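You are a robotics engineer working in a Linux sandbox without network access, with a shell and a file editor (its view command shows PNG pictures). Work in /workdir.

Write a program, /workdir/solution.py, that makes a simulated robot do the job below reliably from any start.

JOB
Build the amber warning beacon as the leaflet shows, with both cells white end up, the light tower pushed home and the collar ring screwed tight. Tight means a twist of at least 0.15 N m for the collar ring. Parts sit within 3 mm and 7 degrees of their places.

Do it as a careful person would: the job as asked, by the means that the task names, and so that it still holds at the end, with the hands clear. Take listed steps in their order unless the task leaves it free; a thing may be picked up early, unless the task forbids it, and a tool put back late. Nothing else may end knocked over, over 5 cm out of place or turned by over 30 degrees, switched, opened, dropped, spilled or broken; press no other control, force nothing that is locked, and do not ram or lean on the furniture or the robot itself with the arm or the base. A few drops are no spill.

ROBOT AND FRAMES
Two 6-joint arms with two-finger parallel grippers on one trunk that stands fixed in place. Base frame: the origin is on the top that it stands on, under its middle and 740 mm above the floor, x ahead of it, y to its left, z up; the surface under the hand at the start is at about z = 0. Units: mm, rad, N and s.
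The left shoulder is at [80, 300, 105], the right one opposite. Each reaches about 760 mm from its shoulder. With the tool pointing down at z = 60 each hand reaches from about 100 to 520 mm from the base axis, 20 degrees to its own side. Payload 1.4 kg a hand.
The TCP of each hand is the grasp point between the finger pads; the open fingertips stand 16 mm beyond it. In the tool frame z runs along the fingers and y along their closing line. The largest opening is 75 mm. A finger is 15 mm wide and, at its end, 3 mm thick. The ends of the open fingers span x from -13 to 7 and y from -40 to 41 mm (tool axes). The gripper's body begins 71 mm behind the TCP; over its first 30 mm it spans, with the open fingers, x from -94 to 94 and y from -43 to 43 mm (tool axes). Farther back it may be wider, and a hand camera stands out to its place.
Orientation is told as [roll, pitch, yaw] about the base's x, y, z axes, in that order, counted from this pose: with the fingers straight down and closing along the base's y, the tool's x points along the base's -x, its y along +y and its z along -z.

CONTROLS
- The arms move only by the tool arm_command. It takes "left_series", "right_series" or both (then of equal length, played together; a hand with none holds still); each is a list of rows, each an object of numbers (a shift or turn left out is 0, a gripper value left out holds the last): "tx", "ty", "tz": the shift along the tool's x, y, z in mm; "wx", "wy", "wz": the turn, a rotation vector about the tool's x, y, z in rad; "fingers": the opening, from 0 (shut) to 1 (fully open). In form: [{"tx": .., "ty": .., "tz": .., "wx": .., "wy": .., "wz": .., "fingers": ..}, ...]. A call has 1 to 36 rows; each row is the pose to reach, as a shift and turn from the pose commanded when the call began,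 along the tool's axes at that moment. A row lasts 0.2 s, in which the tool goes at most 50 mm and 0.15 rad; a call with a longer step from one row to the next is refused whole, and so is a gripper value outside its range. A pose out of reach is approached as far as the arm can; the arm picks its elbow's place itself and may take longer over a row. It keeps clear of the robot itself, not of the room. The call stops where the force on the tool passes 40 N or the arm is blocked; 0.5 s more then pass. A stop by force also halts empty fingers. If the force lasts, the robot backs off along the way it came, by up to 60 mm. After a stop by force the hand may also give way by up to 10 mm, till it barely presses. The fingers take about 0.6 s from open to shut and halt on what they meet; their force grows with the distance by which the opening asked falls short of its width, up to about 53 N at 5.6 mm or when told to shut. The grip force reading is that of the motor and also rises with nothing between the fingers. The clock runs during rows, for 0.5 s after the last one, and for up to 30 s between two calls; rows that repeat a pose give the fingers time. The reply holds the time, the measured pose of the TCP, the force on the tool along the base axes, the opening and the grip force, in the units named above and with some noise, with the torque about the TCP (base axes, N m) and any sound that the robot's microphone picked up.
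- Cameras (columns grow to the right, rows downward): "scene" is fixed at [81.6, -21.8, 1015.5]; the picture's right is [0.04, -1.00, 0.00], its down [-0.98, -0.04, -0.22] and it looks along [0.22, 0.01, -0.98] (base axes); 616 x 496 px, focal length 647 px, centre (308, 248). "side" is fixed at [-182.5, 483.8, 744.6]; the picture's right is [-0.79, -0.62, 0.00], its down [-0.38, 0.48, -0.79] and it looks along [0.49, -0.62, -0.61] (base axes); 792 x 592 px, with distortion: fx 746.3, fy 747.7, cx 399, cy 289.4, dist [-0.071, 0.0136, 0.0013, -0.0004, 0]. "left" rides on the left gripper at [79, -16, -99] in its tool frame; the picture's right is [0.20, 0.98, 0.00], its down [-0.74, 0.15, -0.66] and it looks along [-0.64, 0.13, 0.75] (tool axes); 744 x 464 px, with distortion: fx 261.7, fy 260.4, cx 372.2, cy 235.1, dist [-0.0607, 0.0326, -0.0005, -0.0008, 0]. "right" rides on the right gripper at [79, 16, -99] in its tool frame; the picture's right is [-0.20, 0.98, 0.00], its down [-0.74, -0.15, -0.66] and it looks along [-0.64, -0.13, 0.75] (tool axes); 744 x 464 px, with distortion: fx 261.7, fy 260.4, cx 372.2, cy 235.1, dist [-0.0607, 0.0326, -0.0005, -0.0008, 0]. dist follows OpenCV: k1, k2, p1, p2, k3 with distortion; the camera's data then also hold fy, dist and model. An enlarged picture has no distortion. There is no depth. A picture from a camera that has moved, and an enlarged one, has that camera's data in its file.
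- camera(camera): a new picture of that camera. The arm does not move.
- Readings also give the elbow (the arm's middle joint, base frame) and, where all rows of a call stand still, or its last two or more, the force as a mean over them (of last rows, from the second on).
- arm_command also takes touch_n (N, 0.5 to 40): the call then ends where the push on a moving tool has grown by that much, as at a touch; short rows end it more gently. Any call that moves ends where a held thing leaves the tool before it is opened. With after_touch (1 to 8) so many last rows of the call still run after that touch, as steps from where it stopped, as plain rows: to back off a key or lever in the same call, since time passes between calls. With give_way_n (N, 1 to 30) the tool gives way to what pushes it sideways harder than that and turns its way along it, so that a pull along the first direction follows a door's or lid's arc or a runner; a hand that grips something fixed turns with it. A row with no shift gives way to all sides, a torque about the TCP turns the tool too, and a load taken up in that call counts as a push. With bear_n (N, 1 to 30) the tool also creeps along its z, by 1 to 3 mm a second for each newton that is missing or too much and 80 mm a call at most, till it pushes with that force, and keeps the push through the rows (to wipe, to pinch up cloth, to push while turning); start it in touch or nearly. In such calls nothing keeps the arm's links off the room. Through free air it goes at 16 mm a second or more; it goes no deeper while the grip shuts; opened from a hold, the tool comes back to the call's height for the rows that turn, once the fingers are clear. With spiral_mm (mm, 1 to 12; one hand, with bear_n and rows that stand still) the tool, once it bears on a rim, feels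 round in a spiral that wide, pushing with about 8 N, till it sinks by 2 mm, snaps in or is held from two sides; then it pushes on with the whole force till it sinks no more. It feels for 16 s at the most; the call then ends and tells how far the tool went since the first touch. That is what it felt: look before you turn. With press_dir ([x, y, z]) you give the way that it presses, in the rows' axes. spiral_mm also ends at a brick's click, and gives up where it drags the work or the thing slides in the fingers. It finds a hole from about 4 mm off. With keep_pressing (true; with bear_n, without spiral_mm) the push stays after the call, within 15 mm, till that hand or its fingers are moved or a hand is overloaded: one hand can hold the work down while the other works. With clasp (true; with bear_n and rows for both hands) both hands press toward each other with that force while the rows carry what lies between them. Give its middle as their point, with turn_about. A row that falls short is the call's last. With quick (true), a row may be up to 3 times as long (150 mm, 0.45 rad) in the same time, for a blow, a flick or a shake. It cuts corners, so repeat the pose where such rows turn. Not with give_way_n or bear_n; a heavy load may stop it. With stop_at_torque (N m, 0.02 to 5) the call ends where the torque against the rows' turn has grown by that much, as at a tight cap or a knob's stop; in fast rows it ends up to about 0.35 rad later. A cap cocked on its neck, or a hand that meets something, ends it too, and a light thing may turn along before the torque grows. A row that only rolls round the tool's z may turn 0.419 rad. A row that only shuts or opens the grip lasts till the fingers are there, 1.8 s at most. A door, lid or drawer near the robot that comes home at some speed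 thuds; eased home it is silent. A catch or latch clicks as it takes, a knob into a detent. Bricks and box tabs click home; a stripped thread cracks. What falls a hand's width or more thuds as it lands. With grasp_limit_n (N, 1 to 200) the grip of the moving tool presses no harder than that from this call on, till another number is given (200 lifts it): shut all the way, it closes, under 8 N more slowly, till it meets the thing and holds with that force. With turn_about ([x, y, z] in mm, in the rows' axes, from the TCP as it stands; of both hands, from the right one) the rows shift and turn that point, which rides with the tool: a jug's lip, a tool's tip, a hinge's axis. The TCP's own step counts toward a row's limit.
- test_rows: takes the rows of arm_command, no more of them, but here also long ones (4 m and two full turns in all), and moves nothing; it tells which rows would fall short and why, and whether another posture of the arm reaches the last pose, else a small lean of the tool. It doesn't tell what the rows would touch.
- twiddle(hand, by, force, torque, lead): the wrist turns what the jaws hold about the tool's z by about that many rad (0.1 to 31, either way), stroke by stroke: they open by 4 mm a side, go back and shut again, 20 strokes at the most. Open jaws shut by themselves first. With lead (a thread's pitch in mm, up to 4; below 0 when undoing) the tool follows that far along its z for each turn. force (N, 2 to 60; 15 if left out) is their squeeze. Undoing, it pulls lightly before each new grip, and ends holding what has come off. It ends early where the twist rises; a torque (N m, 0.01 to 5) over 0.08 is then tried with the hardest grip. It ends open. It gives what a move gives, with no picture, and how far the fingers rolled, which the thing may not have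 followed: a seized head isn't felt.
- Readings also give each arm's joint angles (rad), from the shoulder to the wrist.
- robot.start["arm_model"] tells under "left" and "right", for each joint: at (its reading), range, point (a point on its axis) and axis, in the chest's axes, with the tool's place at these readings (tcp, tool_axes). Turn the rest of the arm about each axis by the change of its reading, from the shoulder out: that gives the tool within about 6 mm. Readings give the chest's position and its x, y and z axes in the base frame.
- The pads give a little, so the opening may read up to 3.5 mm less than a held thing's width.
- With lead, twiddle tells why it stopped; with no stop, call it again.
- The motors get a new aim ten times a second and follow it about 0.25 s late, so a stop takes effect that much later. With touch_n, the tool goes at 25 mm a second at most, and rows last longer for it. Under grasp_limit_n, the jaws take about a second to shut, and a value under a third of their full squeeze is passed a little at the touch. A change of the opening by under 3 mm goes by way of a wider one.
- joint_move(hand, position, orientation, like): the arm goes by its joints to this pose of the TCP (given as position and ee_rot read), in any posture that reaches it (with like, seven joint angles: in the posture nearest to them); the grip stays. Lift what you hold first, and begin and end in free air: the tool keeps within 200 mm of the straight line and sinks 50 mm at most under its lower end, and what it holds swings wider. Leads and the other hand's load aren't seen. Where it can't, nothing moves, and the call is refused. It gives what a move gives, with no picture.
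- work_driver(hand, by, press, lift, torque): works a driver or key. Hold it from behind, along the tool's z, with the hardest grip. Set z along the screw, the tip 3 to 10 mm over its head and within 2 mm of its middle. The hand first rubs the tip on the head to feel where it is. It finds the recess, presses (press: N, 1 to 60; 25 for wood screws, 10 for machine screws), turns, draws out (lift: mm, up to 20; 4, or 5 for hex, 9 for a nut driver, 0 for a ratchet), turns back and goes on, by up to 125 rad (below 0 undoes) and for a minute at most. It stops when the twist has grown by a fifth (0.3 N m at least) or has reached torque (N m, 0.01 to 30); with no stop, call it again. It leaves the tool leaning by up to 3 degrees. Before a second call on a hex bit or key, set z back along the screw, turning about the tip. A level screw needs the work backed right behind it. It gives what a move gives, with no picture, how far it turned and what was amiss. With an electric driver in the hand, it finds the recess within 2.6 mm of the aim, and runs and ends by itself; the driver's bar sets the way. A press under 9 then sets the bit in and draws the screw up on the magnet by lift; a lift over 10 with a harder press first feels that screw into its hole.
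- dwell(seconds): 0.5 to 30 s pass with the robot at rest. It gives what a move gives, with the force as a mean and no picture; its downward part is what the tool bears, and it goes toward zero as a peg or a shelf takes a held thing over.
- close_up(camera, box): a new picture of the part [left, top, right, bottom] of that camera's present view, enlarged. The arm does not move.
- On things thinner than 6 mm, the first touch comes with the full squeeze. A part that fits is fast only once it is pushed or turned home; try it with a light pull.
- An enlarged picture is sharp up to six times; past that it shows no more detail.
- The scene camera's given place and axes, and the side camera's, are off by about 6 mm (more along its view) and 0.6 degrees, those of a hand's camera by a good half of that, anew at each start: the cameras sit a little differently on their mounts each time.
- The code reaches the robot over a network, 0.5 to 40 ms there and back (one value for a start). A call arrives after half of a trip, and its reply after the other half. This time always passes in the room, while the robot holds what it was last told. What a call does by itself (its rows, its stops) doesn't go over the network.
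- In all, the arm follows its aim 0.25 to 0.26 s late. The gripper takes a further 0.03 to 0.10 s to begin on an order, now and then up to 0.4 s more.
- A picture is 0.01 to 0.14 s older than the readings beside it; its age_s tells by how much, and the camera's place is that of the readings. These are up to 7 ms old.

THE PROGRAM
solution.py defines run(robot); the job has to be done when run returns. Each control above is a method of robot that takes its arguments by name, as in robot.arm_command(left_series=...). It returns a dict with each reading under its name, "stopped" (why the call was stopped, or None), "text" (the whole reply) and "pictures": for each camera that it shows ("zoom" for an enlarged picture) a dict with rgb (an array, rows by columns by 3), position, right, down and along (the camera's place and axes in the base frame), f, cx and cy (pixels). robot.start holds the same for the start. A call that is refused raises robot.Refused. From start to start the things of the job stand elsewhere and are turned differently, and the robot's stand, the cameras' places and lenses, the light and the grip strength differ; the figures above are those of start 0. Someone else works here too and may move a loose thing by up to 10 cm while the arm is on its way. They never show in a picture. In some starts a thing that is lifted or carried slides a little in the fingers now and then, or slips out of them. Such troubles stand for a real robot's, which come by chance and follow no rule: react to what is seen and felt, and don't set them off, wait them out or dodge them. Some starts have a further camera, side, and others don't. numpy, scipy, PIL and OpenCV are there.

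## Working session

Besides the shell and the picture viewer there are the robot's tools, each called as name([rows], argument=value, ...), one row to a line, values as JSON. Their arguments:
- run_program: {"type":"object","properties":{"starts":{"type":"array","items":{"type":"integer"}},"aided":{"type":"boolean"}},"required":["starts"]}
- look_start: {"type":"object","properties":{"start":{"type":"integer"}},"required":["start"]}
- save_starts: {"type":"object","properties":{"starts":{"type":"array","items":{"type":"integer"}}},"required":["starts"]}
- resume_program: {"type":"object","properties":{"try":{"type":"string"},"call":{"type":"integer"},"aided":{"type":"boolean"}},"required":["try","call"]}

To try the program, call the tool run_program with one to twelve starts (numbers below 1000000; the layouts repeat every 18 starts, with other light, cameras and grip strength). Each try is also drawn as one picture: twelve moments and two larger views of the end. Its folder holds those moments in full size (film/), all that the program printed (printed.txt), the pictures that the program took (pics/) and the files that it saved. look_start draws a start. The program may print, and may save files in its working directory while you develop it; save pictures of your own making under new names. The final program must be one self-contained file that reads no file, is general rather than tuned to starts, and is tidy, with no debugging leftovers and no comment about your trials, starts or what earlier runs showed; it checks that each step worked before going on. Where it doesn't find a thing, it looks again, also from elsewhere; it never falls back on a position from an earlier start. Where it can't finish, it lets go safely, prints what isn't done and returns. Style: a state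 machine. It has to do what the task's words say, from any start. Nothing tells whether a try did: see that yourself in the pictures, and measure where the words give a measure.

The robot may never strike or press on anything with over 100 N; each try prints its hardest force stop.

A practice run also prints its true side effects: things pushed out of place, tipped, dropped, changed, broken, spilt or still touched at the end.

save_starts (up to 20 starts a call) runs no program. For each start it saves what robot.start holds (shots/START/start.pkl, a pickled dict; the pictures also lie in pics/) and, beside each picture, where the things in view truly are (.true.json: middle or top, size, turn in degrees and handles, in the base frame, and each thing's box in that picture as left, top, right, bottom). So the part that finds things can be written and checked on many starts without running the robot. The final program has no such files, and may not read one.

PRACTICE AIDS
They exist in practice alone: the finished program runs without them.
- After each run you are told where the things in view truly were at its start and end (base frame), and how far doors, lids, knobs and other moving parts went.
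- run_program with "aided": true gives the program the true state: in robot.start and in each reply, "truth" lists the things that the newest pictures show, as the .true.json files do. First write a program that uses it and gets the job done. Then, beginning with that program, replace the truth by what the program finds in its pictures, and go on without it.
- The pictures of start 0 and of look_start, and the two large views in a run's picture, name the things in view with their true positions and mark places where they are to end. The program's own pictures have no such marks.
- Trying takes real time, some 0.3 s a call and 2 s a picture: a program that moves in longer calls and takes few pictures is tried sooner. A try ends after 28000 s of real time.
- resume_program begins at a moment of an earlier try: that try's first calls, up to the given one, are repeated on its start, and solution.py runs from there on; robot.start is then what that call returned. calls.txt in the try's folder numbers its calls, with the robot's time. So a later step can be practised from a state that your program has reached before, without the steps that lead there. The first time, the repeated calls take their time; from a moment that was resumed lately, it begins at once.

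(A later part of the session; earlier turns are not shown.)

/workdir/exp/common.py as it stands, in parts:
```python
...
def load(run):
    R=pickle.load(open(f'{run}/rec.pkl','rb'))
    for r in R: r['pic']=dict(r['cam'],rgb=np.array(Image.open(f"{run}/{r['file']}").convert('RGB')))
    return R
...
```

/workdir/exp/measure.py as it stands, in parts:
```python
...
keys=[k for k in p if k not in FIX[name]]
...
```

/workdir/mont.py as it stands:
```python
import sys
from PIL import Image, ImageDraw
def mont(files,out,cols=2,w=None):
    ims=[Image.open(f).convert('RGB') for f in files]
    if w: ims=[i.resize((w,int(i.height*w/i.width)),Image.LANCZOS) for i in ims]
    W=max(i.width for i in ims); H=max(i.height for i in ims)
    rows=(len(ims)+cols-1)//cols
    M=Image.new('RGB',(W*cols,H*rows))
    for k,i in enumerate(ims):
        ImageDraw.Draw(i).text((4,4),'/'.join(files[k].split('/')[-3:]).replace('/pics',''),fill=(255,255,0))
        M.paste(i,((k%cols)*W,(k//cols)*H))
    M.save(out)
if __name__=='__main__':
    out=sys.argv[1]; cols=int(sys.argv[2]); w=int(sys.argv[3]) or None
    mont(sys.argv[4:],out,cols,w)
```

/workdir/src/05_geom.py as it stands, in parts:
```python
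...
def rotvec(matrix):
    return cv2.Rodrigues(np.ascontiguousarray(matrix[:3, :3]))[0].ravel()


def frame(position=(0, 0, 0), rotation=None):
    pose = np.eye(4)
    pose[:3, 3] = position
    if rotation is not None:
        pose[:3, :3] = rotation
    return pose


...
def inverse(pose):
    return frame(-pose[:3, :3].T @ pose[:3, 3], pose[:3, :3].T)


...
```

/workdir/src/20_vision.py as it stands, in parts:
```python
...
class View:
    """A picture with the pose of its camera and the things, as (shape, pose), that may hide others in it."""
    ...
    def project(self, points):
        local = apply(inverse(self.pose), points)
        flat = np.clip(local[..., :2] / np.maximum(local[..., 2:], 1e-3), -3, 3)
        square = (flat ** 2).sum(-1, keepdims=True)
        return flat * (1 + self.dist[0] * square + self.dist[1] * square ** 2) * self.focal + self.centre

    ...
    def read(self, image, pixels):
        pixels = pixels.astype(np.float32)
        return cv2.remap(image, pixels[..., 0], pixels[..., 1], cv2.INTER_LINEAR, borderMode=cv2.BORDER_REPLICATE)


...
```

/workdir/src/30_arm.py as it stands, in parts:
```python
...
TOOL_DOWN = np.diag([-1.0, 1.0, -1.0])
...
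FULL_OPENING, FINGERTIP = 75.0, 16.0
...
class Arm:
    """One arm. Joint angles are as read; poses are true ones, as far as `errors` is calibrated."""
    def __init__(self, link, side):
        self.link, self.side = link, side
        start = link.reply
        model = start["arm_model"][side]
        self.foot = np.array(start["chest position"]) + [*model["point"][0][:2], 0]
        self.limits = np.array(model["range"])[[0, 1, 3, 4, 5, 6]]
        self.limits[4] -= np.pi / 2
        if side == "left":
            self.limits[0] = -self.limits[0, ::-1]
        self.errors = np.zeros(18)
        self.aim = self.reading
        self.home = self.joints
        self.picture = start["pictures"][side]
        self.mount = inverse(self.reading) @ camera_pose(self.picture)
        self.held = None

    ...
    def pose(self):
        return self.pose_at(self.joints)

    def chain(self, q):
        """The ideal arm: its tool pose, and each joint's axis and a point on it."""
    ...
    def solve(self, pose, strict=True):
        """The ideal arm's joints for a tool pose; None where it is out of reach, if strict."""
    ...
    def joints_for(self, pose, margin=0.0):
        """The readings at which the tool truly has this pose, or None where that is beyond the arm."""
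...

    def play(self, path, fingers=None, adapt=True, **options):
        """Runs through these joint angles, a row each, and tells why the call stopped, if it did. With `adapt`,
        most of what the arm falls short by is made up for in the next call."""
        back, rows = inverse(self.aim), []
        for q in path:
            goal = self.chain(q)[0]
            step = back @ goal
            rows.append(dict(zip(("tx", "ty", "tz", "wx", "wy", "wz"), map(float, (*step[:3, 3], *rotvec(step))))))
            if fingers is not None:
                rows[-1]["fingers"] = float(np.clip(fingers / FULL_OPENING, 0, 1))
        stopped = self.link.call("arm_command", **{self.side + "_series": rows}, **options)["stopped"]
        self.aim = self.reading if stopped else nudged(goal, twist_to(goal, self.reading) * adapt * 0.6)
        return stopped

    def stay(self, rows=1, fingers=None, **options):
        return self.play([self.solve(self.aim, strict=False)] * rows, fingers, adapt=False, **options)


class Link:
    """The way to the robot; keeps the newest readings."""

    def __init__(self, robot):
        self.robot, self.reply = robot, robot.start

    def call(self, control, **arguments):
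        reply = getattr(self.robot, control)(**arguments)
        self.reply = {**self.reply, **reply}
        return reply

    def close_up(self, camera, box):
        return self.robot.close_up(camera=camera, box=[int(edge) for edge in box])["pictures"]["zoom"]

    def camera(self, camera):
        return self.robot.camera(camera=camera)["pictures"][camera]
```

View /workdir/start0/pics/000_scene.png

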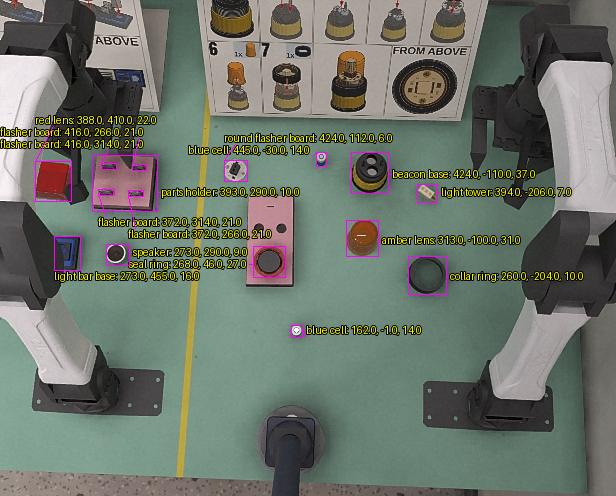

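```bash
cd /workdir; ls pics runs runs/004_start0 runs/004_start0/my; cat exp/lib0.py; cat show_truth.py; python show_truth.py 0 | head -60
```

```text
pics:
fit_base.png
fit_board.png
fit_cell.png
fit_collar.png
fit_lens.png
fit_seal.png
fit_tower.png
m1.png
m2.png
m3.png
scenes0.png
scenes1.png
scenes2.png

runs:
002_start0
003_start0
004_start0

runs/004_start0:
calls.txt
film
film.png
log.txt
my
pics
printed.txt
rec.pkl
solution.py

runs/004_start0/my:
000_f75.png
001_f75_z.png
002_f40.png
003_f40_z.png
004_f15.png
005_f15_z.png
006_f0.png
007_f0_z.png
008_f0_zz.png
009_tower.png
010_tower_z.png
011_tower.png
012_tower_z.png
013_tower.png
014_tower_z.png
015_base.png
016_base_z.png
017_base.png
018_base_z.png
019_base.png
020_base_z.png
021_base.png
022_base_z.png
023_lens.png
024_lens_z.png
025_lens.png
026_lens_z.png
027_collar.png
028_collar_z.png
029_collar.png
030_collar_z.png
031_cell.png
032_cell_z.png
033_cell.png
034_cell_z.png
035_seal.png
036_seal_z.png
037_seal.png
038_seal_z.png
039_board.png
040_board_z.png
041_board.png
042_board_z.png
043_seal.png
044_seal_z.png
045_seal.png
046_seal_z.png
047_g_a.png
048_g_a_z.png
049_g_a_side.png
050_g_b.png
051_g_b_z.png
052_g_b_side.png
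053_g_c.png
054_g_c_z.png
055_g_c_side.png
import numpy as np, json, time, os, sys, pickle, cv2
from scipy.spatial.transform import Rotation as Rot
np.set_printoptions(precision=2,suppress=True,linewidth=200)
sys.path.insert(0,'/workdir')
from kin import *
LOG=open('log.txt','w')
def log(*a): print(*a,file=LOG,flush=True)
def rd(r,h): return pose(r[h+'_position'],r[h+'_ee_rot'])
def rvec(R): return Rot.from_matrix(R).as_rotvec()
class Arm:
    def __init__(s,robot,h):
        s.r=robot;s.h=h;s.kin=Kin(robot.start,h);s.last=robot.start;s.cmd=rd(robot.start,h)
    def T(s): return rd(s.last,s.h)
    def q(s): return np.array(s.last[s.h+'_joint angles'])[[0,1,3,4,5,6]]
    def rows(s,T,step=35,ang=0.14):
        D=np.linalg.inv(s.cmd)@T; w=rvec(D[:3,:3]); t=D[:3,3]
        n=int(max(1,np.ceil(np.linalg.norm(t)/step),np.ceil(np.linalg.norm(w)/ang)))
        return [dict(zip(('tx','ty','tz','wx','wy','wz'),map(float,np.r_[t,w]*(i+1)/n))) for i in range(n)]
    def send(s,T,fingers=None,step=35,**k):
        rows=s.rows(T,step)
        if fingers is not None:
            for r in rows: r['fingers']=fingers/75
        s.last=s.r.arm_command(**{s.h+'_series':rows},**k); s.cmd=T.copy()
        if s.last['stopped']: s.cmd=s.T(); log('STOP',s.last['stopped'])
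        return s.last
    def go(s,T,fingers=None,fix=1,**k):
        q,e=s.kin.ik(T,s.q())
        if e>1: log('unreachable',T[:3,3],e); return False
        s.send(T,fingers,**k)
        for i in range(fix):
            M=s.T(); C=s.cmd.copy(); C[:3,3]+=T[:3,3]-M[:3,3]; C[:3,:3]=T[:3,:3]@M[:3,:3].T@C[:3,:3]
            log(s.h,'err',M[:3,3]-T[:3,3],np.degrees(rvec(M[:3,:3]@T[:3,:3].T)))
            s.send(C)
        M=s.T(); log(s.h,'  at',T[:3,3],'err',M[:3,3]-T[:3,3],np.degrees(rvec(M[:3,:3]@T[:3,:3].T)),s.q(),s.last[s.h+'_force'])
        return True
def proj(p,P):
    P=np.atleast_2d(P)-p['position']; X=np.stack([P@p['right'],P@p['down'],P@p['along']],1)
    x=X[:,:2]/X[:,2:]
    if 'dist' in p:
        k=p['dist']; r2=(x**2).sum(1,keepdims=True); x=x*(1+k[0]*r2+k[1]*r2**2)
    return x*[p['f'],p.get('fy',p['f'])]+[p['cx'],p['cy']]
REC=[]
def keep(name,arm,r,key):
    p=r['pictures'][key]
    from PIL import Image
    os.makedirs('my',exist_ok=True); fn='my/%03d_%s.png'%(len(REC),name); Image.fromarray(p['rgb']).save(fn)
    REC.append(dict(name=name,file=fn,cam={k:v for k,v in p.items() if k!='rgb'},hand=arm.h,read={k:v for k,v in arm.last.items() if k not in('pictures','text','truth')}))
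    pickle.dump(REC,open('rec.pkl','wb'))
    return p
def blob(p,P):
    hsv=cv2.cvtColor(cv2.GaussianBlur(p['rgb'],(3,3),0),cv2.COLOR_RGB2HSV)
    m=~((hsv[...,0]>60)&(hsv[...,0]<92)&(hsv[...,1]>35)&(hsv[...,2]>55))
    n,l,st,c=cv2.connectedComponentsWithStats(cv2.morphologyEx(m.astype(np.uint8),cv2.MORPH_OPEN,np.ones((3,3))))
    u=proj(p,P)[0]; d=np.linalg.norm(c-u,axis=1); d[0]=1e9; d[st[:,4]<60]=1e9; d[st[:,4]>30000]=1e9
    i=d.argmin()
    if d[i]>70: return u,100
    return st[i,:2]+st[i,2:4]/2, max(st[i,3],st[i,2]/1.6)
def zoom(robot,h,u,hh):
    hh=max(hh,78); w=hh*744/464
    l=np.clip(u[0]-w/2,0,744-w); t=np.clip(u[1]-hh/2,0,464-hh)
    return robot.close_up(camera=h,box=[int(l),int(t),int(l+w),int(t+hh)])
import json,glob,pickle,numpy as np
for s in range(18):
    T={}
    for f in sorted(glob.glob(f'shots/{s}/pics/*.true.json')):
        for t in json.load(open(f))['things']:
            T[(t['name'],tuple(t['centre']))]=t
    print('---',s)
    for k,t in sorted(T.items()):
        if t['name'] in ('beacon base','blue cell','round flasher board','seal ring','amber lens','light tower','collar ring'):
            print('   ',t['name'],t['centre'],t['size'],t['yaw'],t['tilt'],t['foot_top_z'])
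    print('    others',[(k[0],k[1]) for k,t in sorted(T.items()) if t['name'] not in ('beacon base','blue cell','round flasher board','seal ring','amber lens','light tower','collar ring')])
--- 0
    amber lens [313.0, -100.0, 31.0] [50.0, 50.0, 62.0] 10.0 0 [0.0, 62.0]
    beacon base [424.0, -110.0, 37.0] [59.0, 59.0, 74.0] 5.0 0 [0.0, 74.0]
    blue cell [162.0, -1.0, 14.0] [15.0, 15.0, 27.0] 59.0 0 [0.0, 27.0]
    blue cell [445.0, -30.0, 14.0] [15.0, 15.0, 27.0] -137.0 0 [0.0, 27.0]
    collar ring [260.0, -204.0, 10.0] [59.0, 59.0, 20.0] -178.0 0 [0.0, 20.0]
    light tower [394.0, -206.0, 7.0] [13.0, 13.0, 32.0] 144.0 90 [0.0, 13.0]
    round flasher board [424.0, 112.0, 6.0] [36.0, 36.0, 12.0] -21.0 0 [0.0, 12.0]
    seal ring [268.0, 46.0, 27.0] [50.0, 50.0, 4.0] 92.0 0 [25.0, 29.0]
    others [('flasher board', (372.0, 266.0, 21.0)), ('flasher board', (372.0, 314.0, 21.0)), ('flasher board', (416.0, 266.0, 21.0)), ('flasher board', (416.0, 314.0, 21.0)), ('light bar base', (273.0, 455.0, 16.0)), ('parts holder', (393.0, 290.0, 10.0)), ('red lens', (388.0, 410.0, 22.0)), ('speaker', (273.0, 290.0, 9.0))]
--- 1
    amber lens [351.0, -281.0, 31.0] [50.0, 50.0, 62.0] 155.0 0 [0.0, 62.0]
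    beacon base [350.0, -79.0, 37.0] [59.0, 59.0, 74.0] -96.0 0 [0.0, 74.0]
    blue cell [76.0, -56.0, 14.0] [15.0, 15.0, 27.0] 52.0 0 [0.0, 27.0]
    blue cell [337.0, 73.0, 14.0] [15.0, 15.0, 27.0] 13.0 0 [0.0, 27.0]
    collar ring [196.0, -319.0, 10.0] [59.0, 59.0, 20.0] -163.0 0 [0.0, 20.0]
    light tower [138.0, -224.0, 7.0] [13.0, 13.0, 32.0] 155.0 90 [0.0, 13.0]
    round flasher board [205.0, -156.0, 6.0] [36.0, 36.0, 12.0] 84.0 0 [0.0, 12.0]
    seal ring [187.0, -19.0, 27.0] [50.0, 50.0, 4.0] 90.0 0 [25.0, 29.0]
    others [('flasher board', (272.0, 216.0, 21.0)), ('flasher board', (272.0, 264.0, 21.0)), ('flasher board', (316.0, 216.0, 21.0)), ('flasher board', (316.0, 264.0, 21.0)), ('leaflet', (517.0, 405.0, 133.0)), ('leaflet', (525.0, -171.0, 133.0)), ('parts holder', (293.0, 240.0, 10.0)), ('red lens', (288.0, 360.0, 22.0))]
--- 2
    amber lens [265.0, -416.0, 31.0] [50.0, 50.0, 62.0] 176.0 0 [0.0, 62.0]
    beacon base [307.0, -328.0, 37.0] [59.0, 59.0, 74.0] -73.0 0 [0.0, 74.0]
    blue cell [145.0, -485.0, 14.0] [15.0, 15.0, 27.0] -76.0 0 [0.0, 27.0]
    blue cell [472.0, -148.0, 14.0] [15.0, 15.0, 27.0] 168.0 0 [0.0, 27.0]
    collar ring [192.0, -312.0, 10.0] [59.0, 59.0, 20.0] -55.0 0 [0.0, 20.0]
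    light tower [384.0, -449.0, 7.0] [13.0, 13.0, 32.0] 46.0 90 [0.0, 13.0]
    round flasher board [353.0, -83.0, 6.0] [36.0, 36.0, 12.0] -21.0 0 [0.0, 12.0]
    seal ring [296.0, -224.0, 27.0] [50.0, 50.0, 4.0] 85.0 0 [25.0, 29.0]
    others [('flasher board', (372.0, 64.0, 21.0)), ('flasher board', (416.0, 64.0, 21.0)), ('leaflet', (539.0, -443.0, 133.0)), ('leaflet', (617.0, 205.0, 133.0)), ('light bar base', (273.0, 205.0, 16.0)), ('parts holder', (334.0, -228.0, 15.0)), ('parts holder', (393.0, 40.0, 10.0)), ('red lens', (388.0, 160.0, 22.0))]
--- 3
    amber lens [269.0, -263.0, 31.0] [50.0, 50.0, 62.0] -176.0 0 [0.0, 62.0]
    beacon base [328.0, -146.0, 37.0] [59.0, 59.0, 74.0] 92.0 0 [0.0, 74.0]
    blue cell [244.0, -148.0, 14.0] [15.0, 15.0, 27.0] 56.0 0 [0.0, 27.0]
    blue cell [370.0, 102.0, 14.0] [15.0, 15.0, 27.0] -176.0 0 [0.0, 27.0]
    collar ring [380.0, -62.0, 10.0] [59.0, 59.0, 20.0] -4.0 0 [0.0, 20.0]
    light tower [283.0, -77.0, 7.0] [13.0, 13.0, 32.0] 19.0 90 [0.0, 13.0]
    round flasher board [199.0, -70.0, 6.0] [36.0, 36.0, 12.0] -158.0 0 [0.0, 12.0]
    seal ring [159.0, 39.0, 27.0] [50.0, 50.0, 4.0] 87.0 0 [25.0, 29.0]
    others [('flasher board', (372.0, 266.0, 21.0)), ('flasher board', (372.0, 314.0, 21.0)), ('flasher board', (416.0, 266.0, 21.0)), ('flasher board', (416.0, 314.0, 21.0)), ('light bar base', (273.0, 455.0, 16.0)), ('parts holder', (393.0, 290.0, 10.0)), ('red lens', (388.0, 410.0, 22.0)), ('speaker', (273.0, 290.0, 9.0))]
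--- 4
    amber lens [438.0, -446.0, 31.0] [50.0, 50.0, 62.0] -165.0 0 [0.0, 62.0]
    beacon base [288.0, -390.0, 37.0] [59.0, 59.0, 74.0] 137.0 0 [0.0, 74.0]
    blue cell [388.0, -288.0, 14.0] [15.0, 15.0, 27.0] -95.0 0 [0.0, 27.0]
    blue cell [441.0, -200.0, 14.0] [15.0, 15.0, 27.0] -22.0 0 [0.0, 27.0]
    collar ring [382.0, -347.0, 10.0] [59.0, 59.0, 20.0] 13.0 0 [0.0, 20.0]
    light tower [205.0, -394.0, 7.0] [13.0, 13.0, 32.0] -16.0 90 [0.0, 13.0]
    round flasher board [126.0, -475.0, 6.0] [36.0, 36.0, 12.0] -49.0 0 [0.0, 12.0]
    seal ring [176.0, -189.0, 27.0] [50.0, 50.0, 4.0] 79.0 0 [25.0, 29.0]
    others [('flasher board', (372.0, 64.0, 21.0)), ('flasher board', (416.0, 64.0, 21.0)), ('leaflet', (617.0, 205.0, 133.0)), ('leaflet', (627.0, -333.0, 133.0)), ('light bar base', (273.0, 205.0, 16.0)), ('parts holder', (213.0, -196.0, 15.0)), ('parts holder', (393.0, 40.0, 10.0)), ('red lens', (388.0, 160.0, 22.0))]
--- 5
    amber lens [259.0, 49.0, 31.0] [50.0, 50.0, 62.0] 130.0 0 [0.0, 62.0]
    beacon base [360.0, -301.0, 37.0] [59.0, 59.0, 74.0] -58.0 0 [0.0, 74.0]
    blue cell [248.0, -204.0, 14.0] [15.0, 15.0, 27.0] -22.0 0 [0.0, 27.0]
    blue cell [356.0, 126.0, 14.0] [15.0, 15.0, 27.0] -164.0 0 [0.0, 27.0]
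    collar ring [167.0, -23.0, 10.0] [59.0, 59.0, 20.0] -59.0 0 [0.0, 20.0]
    light tower [302.0, -203.0, 7.0] [13.0, 13.0, 32.0] -177.0 90 [0.0, 13.0]
    round flasher board [191.0, -325.0, 6.0] [36.0, 36.0, 12.0] 57.0 0 [0.0, 12.0]
    seal ring [272.0, -75.0, 27.0] [50.0, 50.0, 4.0] 74.0 0 [25.0, 29.0]
    others [('flasher board', (372.0, 216.0, 21.0)), ('flasher board', (372.0, 264.0, 21.0)), ('flasher board', (416.0, 216.0, 21.0)), ('flasher board', (416.0, 264.0, 21.0)), ('light bar base', (273.0, 405.0, 16.0)), ('parts holder', (393.0, 240.0, 10.0)), ('red lens', (388.0, 360.0, 22.0)), ('speaker', (273.0, 240.0, 9.0))]Traceback (most recent call last):
  File "/workdir/show_truth.py", line 11, in <module>
    print('    others',[(k[0],k[1]) for k,t in sorted(T.items()) if t['name'] not in ('beacon base','blue cell','round flasher board','seal ring','amber lens','light tower','collar ring')])
    ~~~~~^^^^^^^^^^^^^^^^^^^^^^^^^^^^^^^^^^^^^^^^^^^^^^^^^^^^^^^^^^^^^^^^^^^^^^^^^^^^^^^^^^^^^^^^^^^^^^^^^^^^^^^^^^^^^^^^^^^^^^^^^^^^^^^^^^^^^^^^^^^^^^^^^^^^^^^^^^^^^^^^^^^^^^^^^^^^^^^^^^^^
BrokenPipeError: [Errno 32] Broken pipe
```

```bash
cd /workdir; python mont.py pics/m1.png 3 620 runs/004_start0/my/{010_tower_z,012_tower_z,016_base_z,020_base_z,024_lens_z,028_collar_z,032_cell_z,036_seal_z,040_board_z,001_f75_z,005_f15_z,004_f15}.png; ls start0/pics; python - <<'E'
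from PIL import Image
im=Image.open('/workdir/shots/0/pics/000_scene.png'); print(im.size)
E
```

```text
000_left.json
000_left.png
000_right.json
000_right.png
000_scene.json
000_scene.png
000_side.json
000_side.png
(616, 496)
```

View /workdir/pics/m1.png

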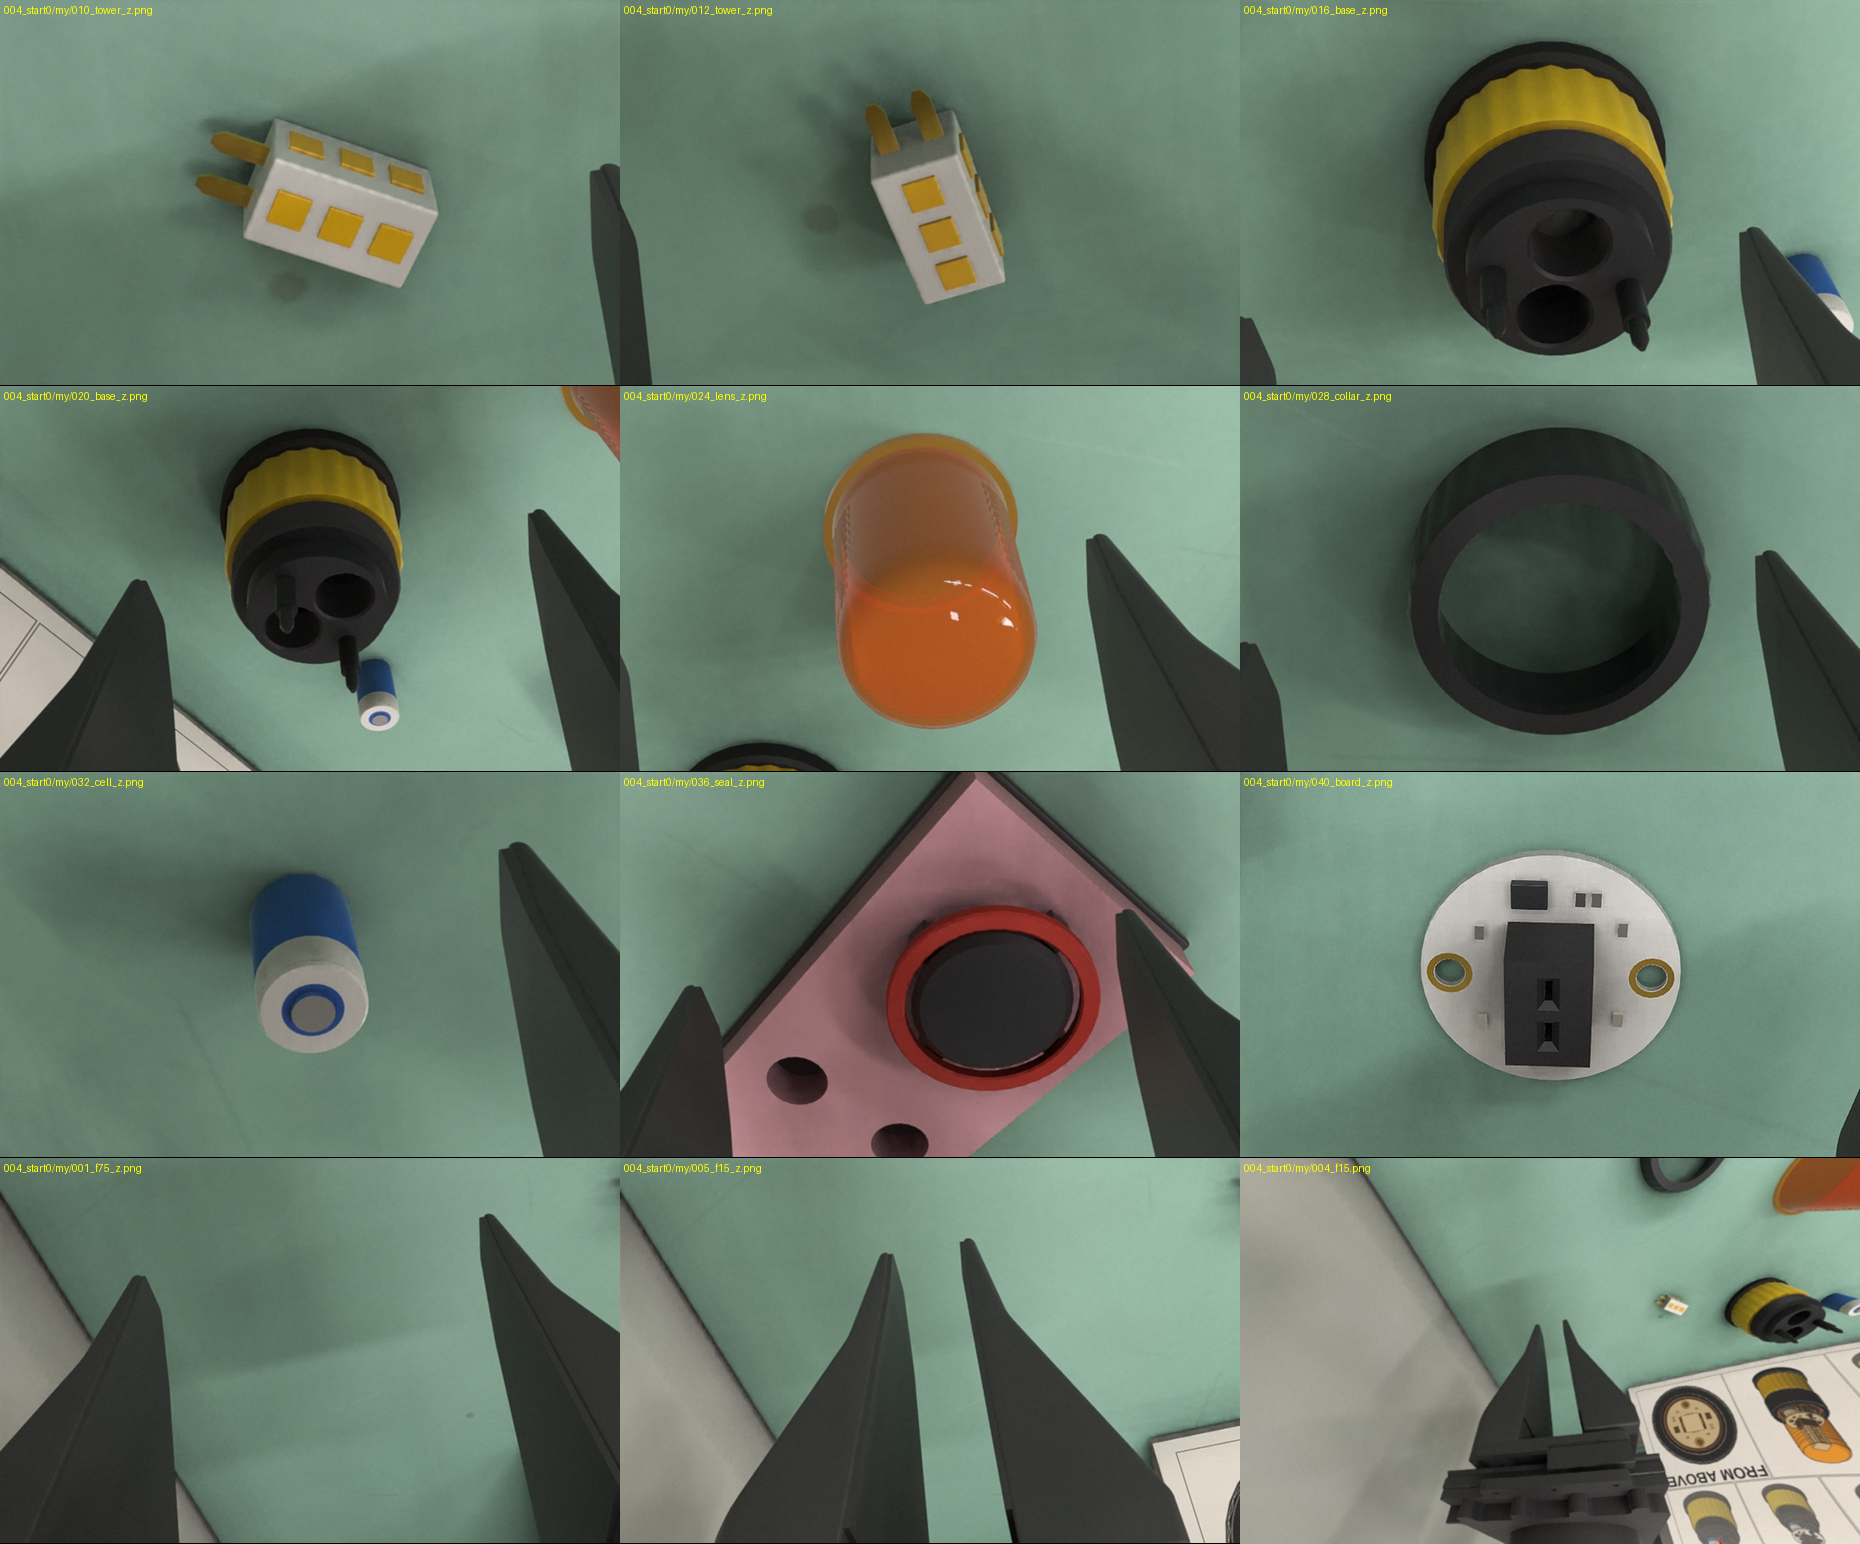

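```bash
cd /workdir; python mont.py pics/m1.png 2 792 shots/{0,1,2,7}/pics/000_side.png; python - <<'E'
import json,glob,numpy as np
for s in range(18):
    T={}
    for f in sorted(glob.glob(f'shots/{s}/pics/*.true.json')):
        for t in json.load(open(f))['things']:
            T[(t['name'],tuple(t['centre']))]=t
    P=[(k[0][:6],k[1]) for k,t in T.items() if t['name'] in ('beacon base','blue cell','round flasher board','seal ring','amber lens','light tower','collar ring')]
    r=[(round(np.hypot(p[0]-60,p[1]+300)),n) for n,p in P]
    print(s,len(P),'far',max(r),'near',min(r),'base',[x for x in r if x[1]=='beacon'],[(t['centre'],t['yaw'],t['size']) for t in T.values() if t['name']=='leaflet'])
E
```

```text
0 8 far (550, 'round ') near (222, 'collar') base [(411, 'beacon')] []
1 8 far (465, 'blue c') near (109, 'light ') base [(365, 'beacon')] [([517.0, 405.0, 133.0], -90.0, [420.0, 193.0, 265.0]), ([525.0, -171.0, 133.0], -91.0, [420.0, 193.0, 265.0])]
2 8 far (439, 'blue c') near (133, 'collar') base [(249, 'beacon')] [([539.0, -443.0, 133.0], -94.0, [420.0, 193.0, 265.0]), ([617.0, 205.0, 133.0], -90.0, [420.0, 193.0, 265.0])]
3 8 far (508, 'blue c') near (212, 'amber ') base [(309, 'beacon')] []
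4 8 far (405, 'amber ') near (161, 'seal r') base [(245, 'beacon')] [([627.0, -333.0, 133.0], -87.0, [420.0, 193.0, 265.0]), ([617.0, 205.0, 133.0], -90.0, [420.0, 193.0, 265.0])]
5 8 far (519, 'blue c') near (133, 'round ') base [(300, 'beacon')] []
6 8 far (436, 'blue c') near (140, 'blue c') base [(404, 'beacon')] [([617.0, 305.0, 133.0], -90.0, [420.0, 193.0, 265.0])]
7 8 far (403, 'beacon') near (146, 'amber ') base [(403, 'beacon')] []
8 8 far (440, 'blue c') near (118, 'round ') base [(280, 'beacon')] []
9 8 far (509, 'blue c') near (245, 'amber ') base [(304, 'beacon')] []
10 8 far (380, 'blue c') near (187, 'beacon') base [(187, 'beacon')] []
11 8 far (510, 'blue c') near (223, 'round ') base [(376, 'beacon')] []
12 8 far (510, 'blue c') near (166, 'collar') base [(228, 'beacon')] []
13 8 far (497, 'blue c') near (144, 'light ') base [(294, 'beacon')] [([517.0, 455.0, 133.0], -90.0, [420.0, 193.0, 265.0]), ([517.0, -118.0, 133.0], -90.0, [420.0, 193.0, 265.0])]
14 8 far (472, 'blue c') near (202, 'blue c') base [(281, 'beacon')] [([528.0, -152.0, 133.0], -90.0, [420.0, 193.0, 265.0])]
15 8 far (346, 'blue c') near (169, 'round ') base [(337, 'beacon')] []
16 8 far (471, 'blue c') near (160, 'light ') base [(269, 'beacon')] []
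17 8 far (504, 'blue c') near (146, 'round ') base [(246, 'beacon')] [([547.0, -203.0, 133.0], -89.0, [420.0, 193.0, 265.0])]
```

View /workdir/pics/m1.png

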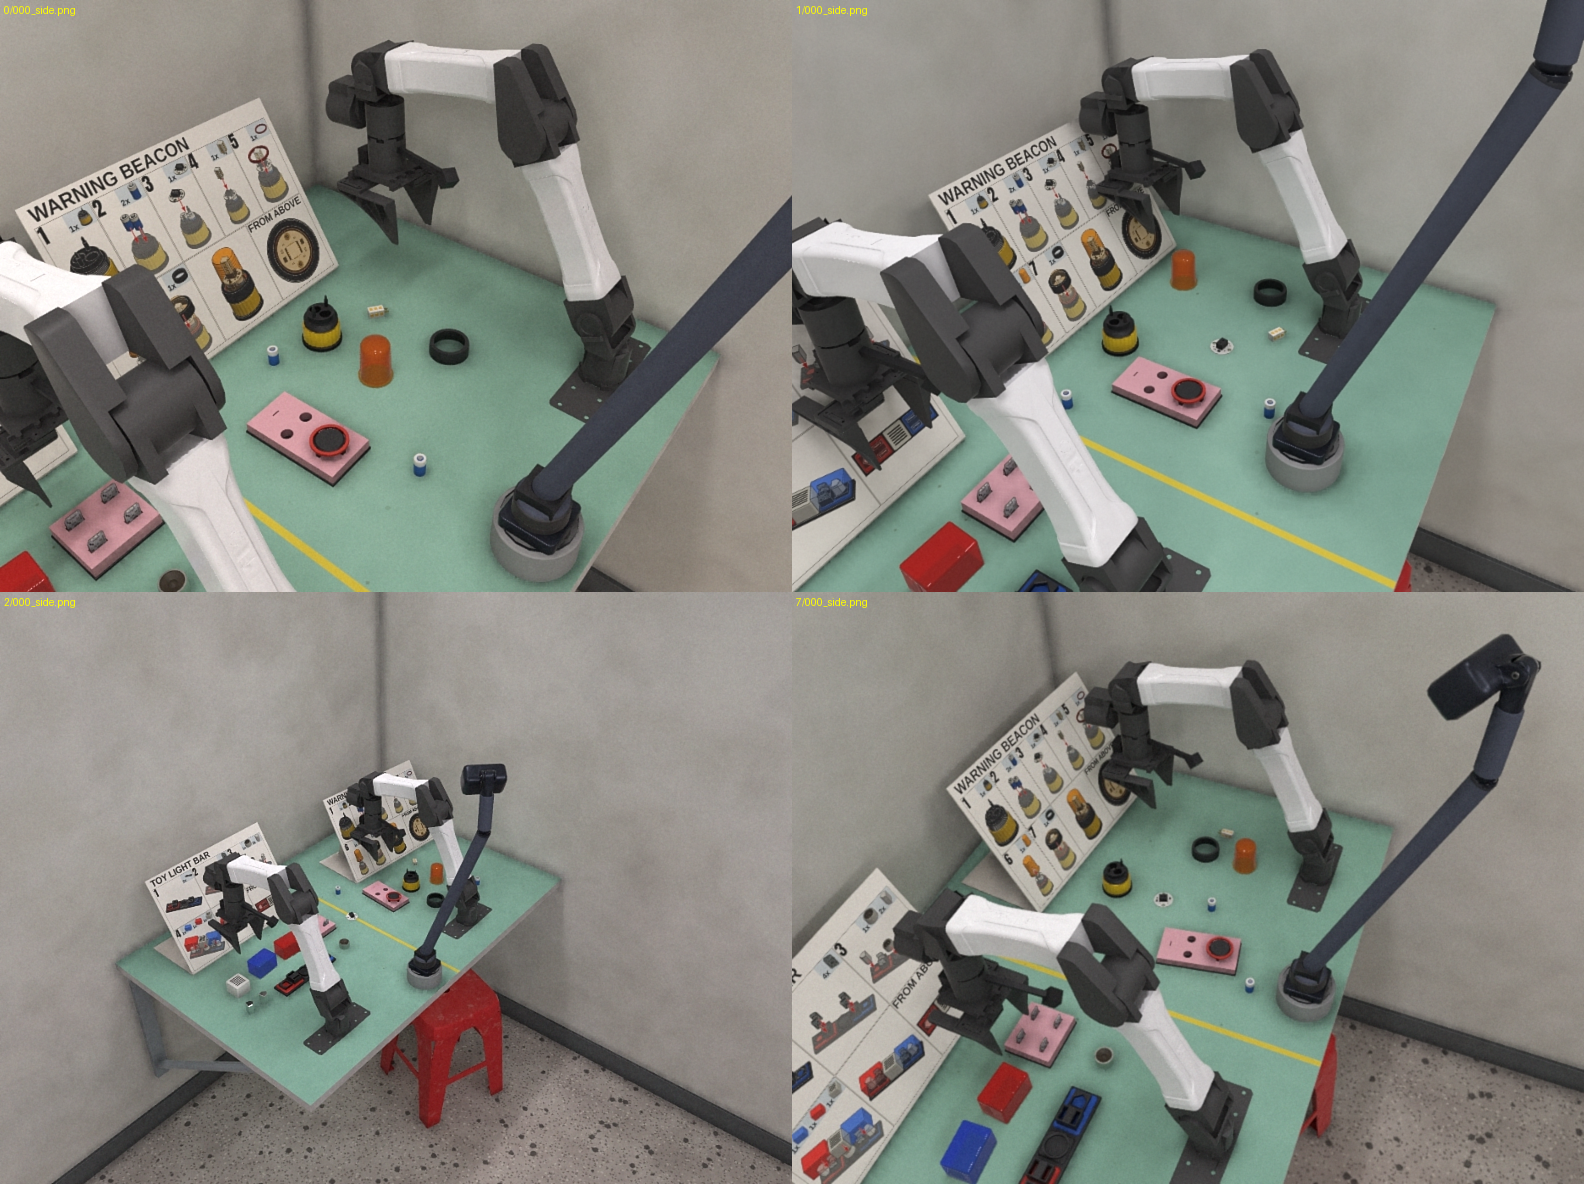

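```bash
cd /workdir; cat exp/measure.py; python - <<'E'
import pickle,numpy as np
s=pickle.load(open('shots/0/start.pkl','rb'))
print(s.keys()); print(s['arm_model']['right']); print({k:(v if k!='rgb' else 0) for k,v in s['pictures']['right'].items()})
E
cat runs/004_start0/calls.txt | head -20; grep -n "err" runs/004_start0/log.txt | head -40
```

```text
exec(open('/workdir/exp/common.py').read()); exec(open('/workdir/exp/shapes_p.py').read())
from scipy.optimize import least_squares
R=load('/workdir/runs/004_start0')
lay=lambda yaw: rot(UP*yaw)@rot([np.pi/2,0,0])
TR=dict(base=upright([424,-110,0],5*DEG),cell=upright([162,-1,0]),board=upright([424,112,0],-21*DEG),seal=upright([268,46,25]),collar=upright([260,-204,0]),lens=upright([313,-100,0]))
Rt=lay(144*DEG); TR['tower']=frame(np.array([394,-206,6.5])-Rt@[0,0,7],Rt)
FIX=dict(base=['rf','ch','zt','zy','zt2'],cell=['zb'],board=['r'],tower=['a'],seal=['ro'],collar=['ro'],lens=['rf'])
try: PP=json.load(open('/workdir/exp/params.json'))
except: PP={}
name=sys.argv[1]; p=dict(P0[name]); p.update(PP.get(name,{})); 
for a in sys.argv[2:]:
    k,v=a.split('='); p[k]=float(v)
V=[View(r['pic']) for r in R if r['name']==name+'_z']
sh=mk(name,p); poses=[]
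for v in V:
    best=None
    for dz in (-10,-5,0,5,10,15):
      for flip in ((0,np.pi) if name=='tower' else (0,)):
        T=TR[name].copy(); 
        if flip: T=frame([394,-206,0])@upright([0,0,0],flip)@frame([-394,206,0])@T
        s,T=search(v,sh,shifted(T,[0,0,dz]),40,2)
        f=fit(v,sh,T,[20,20,20,.1,.1,.1],2.5); f=fit(v,sh,f.pose,[20,20,20,.1,.1,.1],1.5)
        if best is None or f.count>best.count: best=f
    poses.append(best.pose); print(best.quality,best.count)
keys=[k for k in p if k not in FIX[name]]
for it,span in enumerate((1.5,1.2,1,.8,.6,.4,.3,.3)):
    sh=mk(name,p); obs=[]; cnt=[e.count for e in sh.edges]
    for v,T in zip(V,poses):
        t=Trace(v,sh,T); g,s=find_edges(v,t,max(2,span*v.scale(T[:3,3]))); ok=s>.1
        obs.append((t.chosen[ok],(t.pixels+g[:,None]*t.normals)[ok],t.normals[ok],np.clip(s[ok]/.3,0,1)))
    def res(x):
        q=dict(p); q.update(zip(keys,x[:len(keys)])); s2=mk(name,q); out=[]
        for e,c in zip(s2.edges,cnt): e.count=c
        for i,(v,T,(ch,px,n,w)) in enumerate(zip(V,poses,obs)):
            T2=nudged(T,x[len(keys)+6*i:][:6]*[1,1,1,.01,.01,.01]); P=s2.sample(apply(inverse(T2),v.eye))[0][ch]
            out.append(((v.project(apply(T2,P))-px)*n).sum(1)*w)
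        return np.concatenate(out+[0.3*(x[:len(keys)]-[p[k] for k in keys]),0.05*x[len(keys):]])
    s=least_squares(res,np.r_[[p[k] for k in keys],np.zeros(6*len(V))],loss='cauchy',f_scale=max(.6,span*2),max_nfev=12)
    p.update(zip(keys,map(float,s.x[:len(keys)]))); poses=[nudged(T,s.x[len(keys)+6*i:][:6]*[1,1,1,.01,.01,.01]) for i,T in enumerate(poses)]
print({k:round(v,2) for k,v in p.items()}); PP[name]=p; json.dump(PP,open('/workdir/exp/params.json','w'))
sh=mk(name,p); ims=[]
for v,T in zip(V,poses):
    t0=time.time(); f=fit(v,sh,T,[20,20,20,.1,.1,.1],1); tw=twist_to(TR[name],f.pose)
    print('q %.2f'%f.quality,f.count,tw[:3],tw[3:]/DEG,'sd',np.sqrt(np.diag(np.linalg.inv(f.information+1e-6*np.eye(6))))/[1,1,1,DEG,DEG,DEG],'%.2fs'%(time.time()-t0)); ims.append(draw(v,[(sh,f.pose)]))
sheet(ims,f'/workdir/pics/fit_{name}.png')
dict_keys(['stopped', 'text', 'time_s', 'left_position', 'left_ee_rot', 'left_force', 'left_torque', 'left_width', 'left_gripper_force', 'left_joint angles', 'left_elbow', 'right_position', 'right_ee_rot', 'right_force', 'right_torque', 'right_width', 'right_gripper_force', 'right_joint angles', 'right_elbow', 'chest position', 'chest axes', 'pictures', 'arm_model'])
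{'at': [0.00768, 0.4653, 0.0, 1.28596, 1.4207, 1.56364, -0.00454], 'range': [[-2.58309, 3.01942], [-1.53589, 2.05949], [0.0, 0.0], [0.03491, 3.05433], [-1.53589, 1.53589], [0.03491, 3.10669], [-2.05949, 2.05949]], 'point': [[60.0, -300.0, -40.9], [80.0, -299.8, 0.0], [80.0, -299.8, 0.0], [198.5, -298.9, 236.0], [450.3, -297.0, 251.0], [487.5, -296.8, 175.8], [446.9, -296.8, 141.7]], 'axis': [[0.0, 0.0, 1.0], [-0.0076, 1.0, 0.0], [0.0, 0.0, 0.0], [-0.0076, 1.0, 0.0], [-0.0076, 1.0, 0.0], [-0.9995, -0.0076, 0.0304], [-0.0305, 0.0069, -0.9995]], 'slides': [False, False, False, False, False, False, False], 'tcp': [399.0, -296.4, 12.1], 'tool_axes': [[-0.9995, -0.0122, 0.0304], [-0.012, 0.9999, 0.0073], [-0.0305, 0.0069, -0.9995]]}
{'position': array([ 322.3, -282.7,  219.6]), 'right': array([1.923e-01, 9.813e-01, 5.000e-04]), 'down': array([ 0.7604, -0.1493,  0.6321]), 'along': array([ 0.6204, -0.1212, -0.7749]), 'f': 261.7, 'cx': 372.2, 'cy': 235.1, 'fy': 260.4, 'dist': array([-0.0607,  0.0326, -0.0005, -0.0008,  0.    ]), 'model': 'radial', 'age_s': 0.05, 'rgb': 0}
1 1.2 s arm_command
2 2.1 s arm_command
3 2.8 s arm_command
4 3.5 s arm_command
5 3.5 s camera
6 3.8 s close_up
7 5.1 s arm_command
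8 5.8 s arm_command
9 5.8 s camera
10 6.1 s close_up
11 7.4 s arm_command
12 8.1 s arm_command
13 8.1 s camera
14 8.5 s close_up
15 9.7 s arm_command
16 10.5 s arm_command
17 10.5 s camera
18 10.8 s close_up
19 11.2 s close_up
20 12.7 s arm_command
1:right err [-1.   0.8 -0.5] [0.11 0.63 0.11]
2:right   at [ 330. -330.  120.] err [ 1.5  0.4 -0.4] [ 0.   -0.17  0.23] [-0.09  0.17  1.67  1.31  1.57 -0.1 ] [2.5, -0.8, 0.8]
3:right err [ 2.  -0.6  0.9] [ 0.4  -0.17 -0.11]
4:right   at [ 385. -206.   60.] err [-1.2 -0.8 -0.6] [ 0.11  0.34 -0.  ] [0.25 0.44 1.55 1.16 1.57 0.25] [1.3, -0.5, 0.6]
5:right err [1.1 0.2 2.6] [ 0.21 -0.38 -0.29]
6:right   at [ 375. -216.   60.] err [ 0.3 -1.3 -1.6] [ 0.02  0.21 -0.23] [ 0.33  0.37  1.65  1.13  1.57 -0.57] [0.7, 1.1, 0.9]
7:right err [0.2 0.7 2.2] [ 0.13 -0.4  -0.34]
8:right   at [ 385. -226.   60.] err [-1.  -1.1 -1.1] [-0.12  0.17 -0.06] [ 0.35  0.3   1.74  1.1   1.57 -1.25] [-1.6, -0.6, -0.5]
9:right err [ 0.6 -0.4  1. ] [ 0.28 -0.04 -0.03]
10:right   at [ 400. -125.  115.] err [0.3 0.2 0.7] [ 0.28 -0.04  0.08] [ 0.48  0.52  1.19  1.33  1.57 -0.02] [0.4, 0.2, 0.2]
11:right err [-0.1 -0.5 -0.7] [-0.02  0.26  0.33]
12:right   at [ 400. -100.  115.] err [-0.2  0.5 -1.1] [ 0.04  0.11 -0.06] [0.48 0.54 1.17 1.37 1.64 0.88] [-2.2, -0.9, -1.5]
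13:right err [ 0.7 -1.4 -1.6] [-0.21  0.12 -0.28]
14:right   at [ 400. -140.  115.] err [-0.4 -0.3 -1.5] [-0.21  0.12 -0.17] [ 0.49  0.46  1.28  1.33  1.5  -0.8 ] [0.2, -0.7, -0.8]
15:right err [-0.4  0.4 -1.3] [-0.16  0.3   0.  ]
16:right   at [ 330. -160.  110.] err [ 0.2  0.  -0.2] [0.13 0.07 0.03] [ 0.47 -0.16  2.07  0.74  1.55 -0.02] [1.4, -0.2, -0.3]
17:right err [-1.2  0.3  2.1] [ 0.37 -0.03  0.23]
18:right   at [ 290. -120.  110.] err [-0.4  0.2  0.1] [ 0.21  0.   -0.11] [0.65 0.24 1.61 1.29 1.57 0.06] [0.4, 0.4, -0.5]
19:right err [0.  0.4 0.4] [0.11 0.2  0.23]
20:right   at [ 300. -100.  110.] err [-0.3  0.4 -1.3] [-0.05  0.16  0.06] [0.57 0.23 1.64 1.28 1.57 1.07] [1.8, 0.3, 1.1]
21:right err [-0.2  0.   1. ] [ 0.19 -0.28 -0.06]
22:right   at [ 250. -214.   70.] err [-1.3  0.3 -0.5] [-0.39  0.36  0.12] [ 0.46 -0.04  2.09  1.1   1.57 -0.14] [-1.9, -0.5, -0.8]
23:right err [0.6 0.7 1.1] [-0.03 -0.11  0.17]
24:right   at [ 230. -204.   60.] err [-0.7  0.1 -0.3] [-0.08  0.14  0.11] [ 0.38 -0.13  2.21  1.07  1.57  0.67] [-0.3, -0.2, -0.3]
25:right err [-0.2  0.8  2.4] [ 0.44  0.01 -0.34]
26:right   at [160. -15.  70.] err [-0.5 -0.1 -0.3] [0.04 0.11 0.11] [1.23 0.3  1.7  1.14 1.57 0.03] [0.1, -1.1, 0.4]
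27:right err [-0.5  0.1  2.8] [ 0.38 -0.15  0.29]
28:right   at [150. -15.  70.] err [ 0.8 -0.4 -0.7] [-0.04  0.11  0.  ] [1.16 0.24 1.78 1.12 1.57 0.76] [0.1, -0.9, 0.0]
29:right err [-2.8  2.2  0.3] [-0.24  0.16 -0.11]
30:right   at [258.  30.  80.] err [ 1.2 -2.9 -2.1] [-0.21 -0.    0.11] [1.02 0.63 1.18 1.33 1.57 0.02] [-1.2, -0.6, 0.7]
31:right err [-0.8  1.   2.3] [ 0.16 -0.17  0.09]
32:right   at [238. -10.  70.] err [-0.5 -0.8 -1. ] [-0.11 -0.06 -0.04] [1.02 0.08 1.97 0.69 1.58 0.02] [-0.3, 0.3, 0.1]
33:right err [-0.4  1.6  0. ] [ 0.29 -0.11  0.29]
34:right   at [ 250. -300.  120.] err [ 0.5  0.1 -0.4] [-0.11  0.29 -0.11] [ 0.   -0.14  1.98  1.31  1.57  0.  ] [-0.5, 0.6, -0.6]
35:left err [ 1.5 -1.3 -0.1] [-0.11  0.39  0.06]
36:left   at [410. 117.  60.] err [-0.9  0.1 -1. ] [-0.11  0.39  0.12] [ 0.48  0.69  1.17  1.29  1.57 -0.02] [2.0, -1.2, 0.7]
37:left err [0.6 0.  3.6] [-0.2  -0.35  0.17]
38:left   at [410. 135.  60.] err [-1.4 -0.7 -1.2] [ 0.14 -0.08 -0.06] [ 0.52  0.58  1.33  1.23  1.57 -0.78] [-2.0, 3.0, 0.2]
39:left err [-1.  -1.5  3.3] [-0.4  -0.   -0.37]
40:left   at [228.  86.  70.] err [-0.5  0.1 -0.8] [0.04 0.04 0.23] [ 0.91 -0.09  2.12  0.81  1.6   0.11] [-0.2, 1.1, 0.2]
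```

```bash
cd /workdir; python - <<'E'
import re
p='src/30_arm.py'; s=open(p).read()
s=s.replace("""        self.aim = self.reading
        self.home = self.joints
""","""        self.command, self.lag = self.reading, np.zeros(6)
        self.home = self.joints
""")
a=s.index("    def play(self"); b=s.index("class Link:")
s=s[:a]+'''    def play(self, path, fingers=None, adapt=True, **options):
        """Runs through these joint angles, a row each, and tells why the call stopped, if it did. With `adapt`,
        most of what the arm falls short by is made up for in the next call."""
        back, rows = inverse(self.command), []
        for q in path:
            goal = self.chain(q - self.lag)[0]
            step = back @ goal
            rows.append(dict(zip(("tx", "ty", "tz", "wx", "wy", "wz"), map(float, (*step[:3, 3], *rotvec(step))))))
            if fingers is not None:
                rows[-1]["fingers"] = float(np.clip(fingers / FULL_OPENING, 0, 1))
        stopped = self.link.call("arm_command", **{self.side + "_series": rows}, **options)["stopped"]
        self.command = self.chain(self.joints - self.lag)[0] if stopped else goal
        if adapt and not stopped:
            self.lag += 0.6 * (self.joints - path[-1])
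        return stopped


'''+s[b:]
open(p,'w').write(s)
E
cat > build.sh <<'E'
#!/bin/bash
# build.sh [dev file]: concatenates src into solution.py; a dev file is appended for practice runs
cd /workdir
cat src/[0-9]*.py | python -c "import sys;print(sys.stdin.read().rstrip())" > solution.py
for f in "$@"; do echo >> solution.py; echo >> solution.py; cat "$f" >> solution.py; done
python -m py_compile solution.py && wc -l solution.py
E
chmod +x build.sh
cat > exp/e_fric.py <<'E'
import pickle
def run(robot):
    link=Link(robot); arm=Arm(link,'right'); rng=np.random.default_rng(0); D=[]
    for P in ([240,-204,70],[330,-170,130]):
        q0=arm.joints_for(frame(P,TOOL_DOWN)); qa=arm.joints
        arm.play(list(np.linspace(qa,q0,9)[1:]),adapt=False)
        q=q0.copy()
        for i in range(60):
            amp=rng.choice([.002,.004,.008,.03])
            q=np.clip(q+rng.normal(size=6)*amp,q0-.06,q0+.06)
            n=rng.choice([1,3]) if amp<.02 else 3
            qa=arm.solve(arm.command,False)
            arm.play(list(np.linspace(qa,q,n+1)[1:]),adapt=False)
            d=dict(cmd=q.copy(),q=arm.joints,qr=link.reply['right_joint angles'],n=n,f=link.reply['right_force'])
            if i%6==5:
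                arm.play([q]*3,adapt=False); d['q2']=arm.joints
            if P[0]==240 and i<30:
                w=View(arm.picture,arm.pose@arm.mount); u=w.project(np.array([250,-190,10.]))
                d['pic']=link.close_up('right',[u[0]-150,u[1]-94,u[0]+150,u[1]+94]); d['read']=arm.reading; d['mount']=arm.mount
            D.append(d)
    pickle.dump(D,open('fric.pkl','wb'))
E
./build.sh exp/e_fric.py
```

```text
737 solution.py
```

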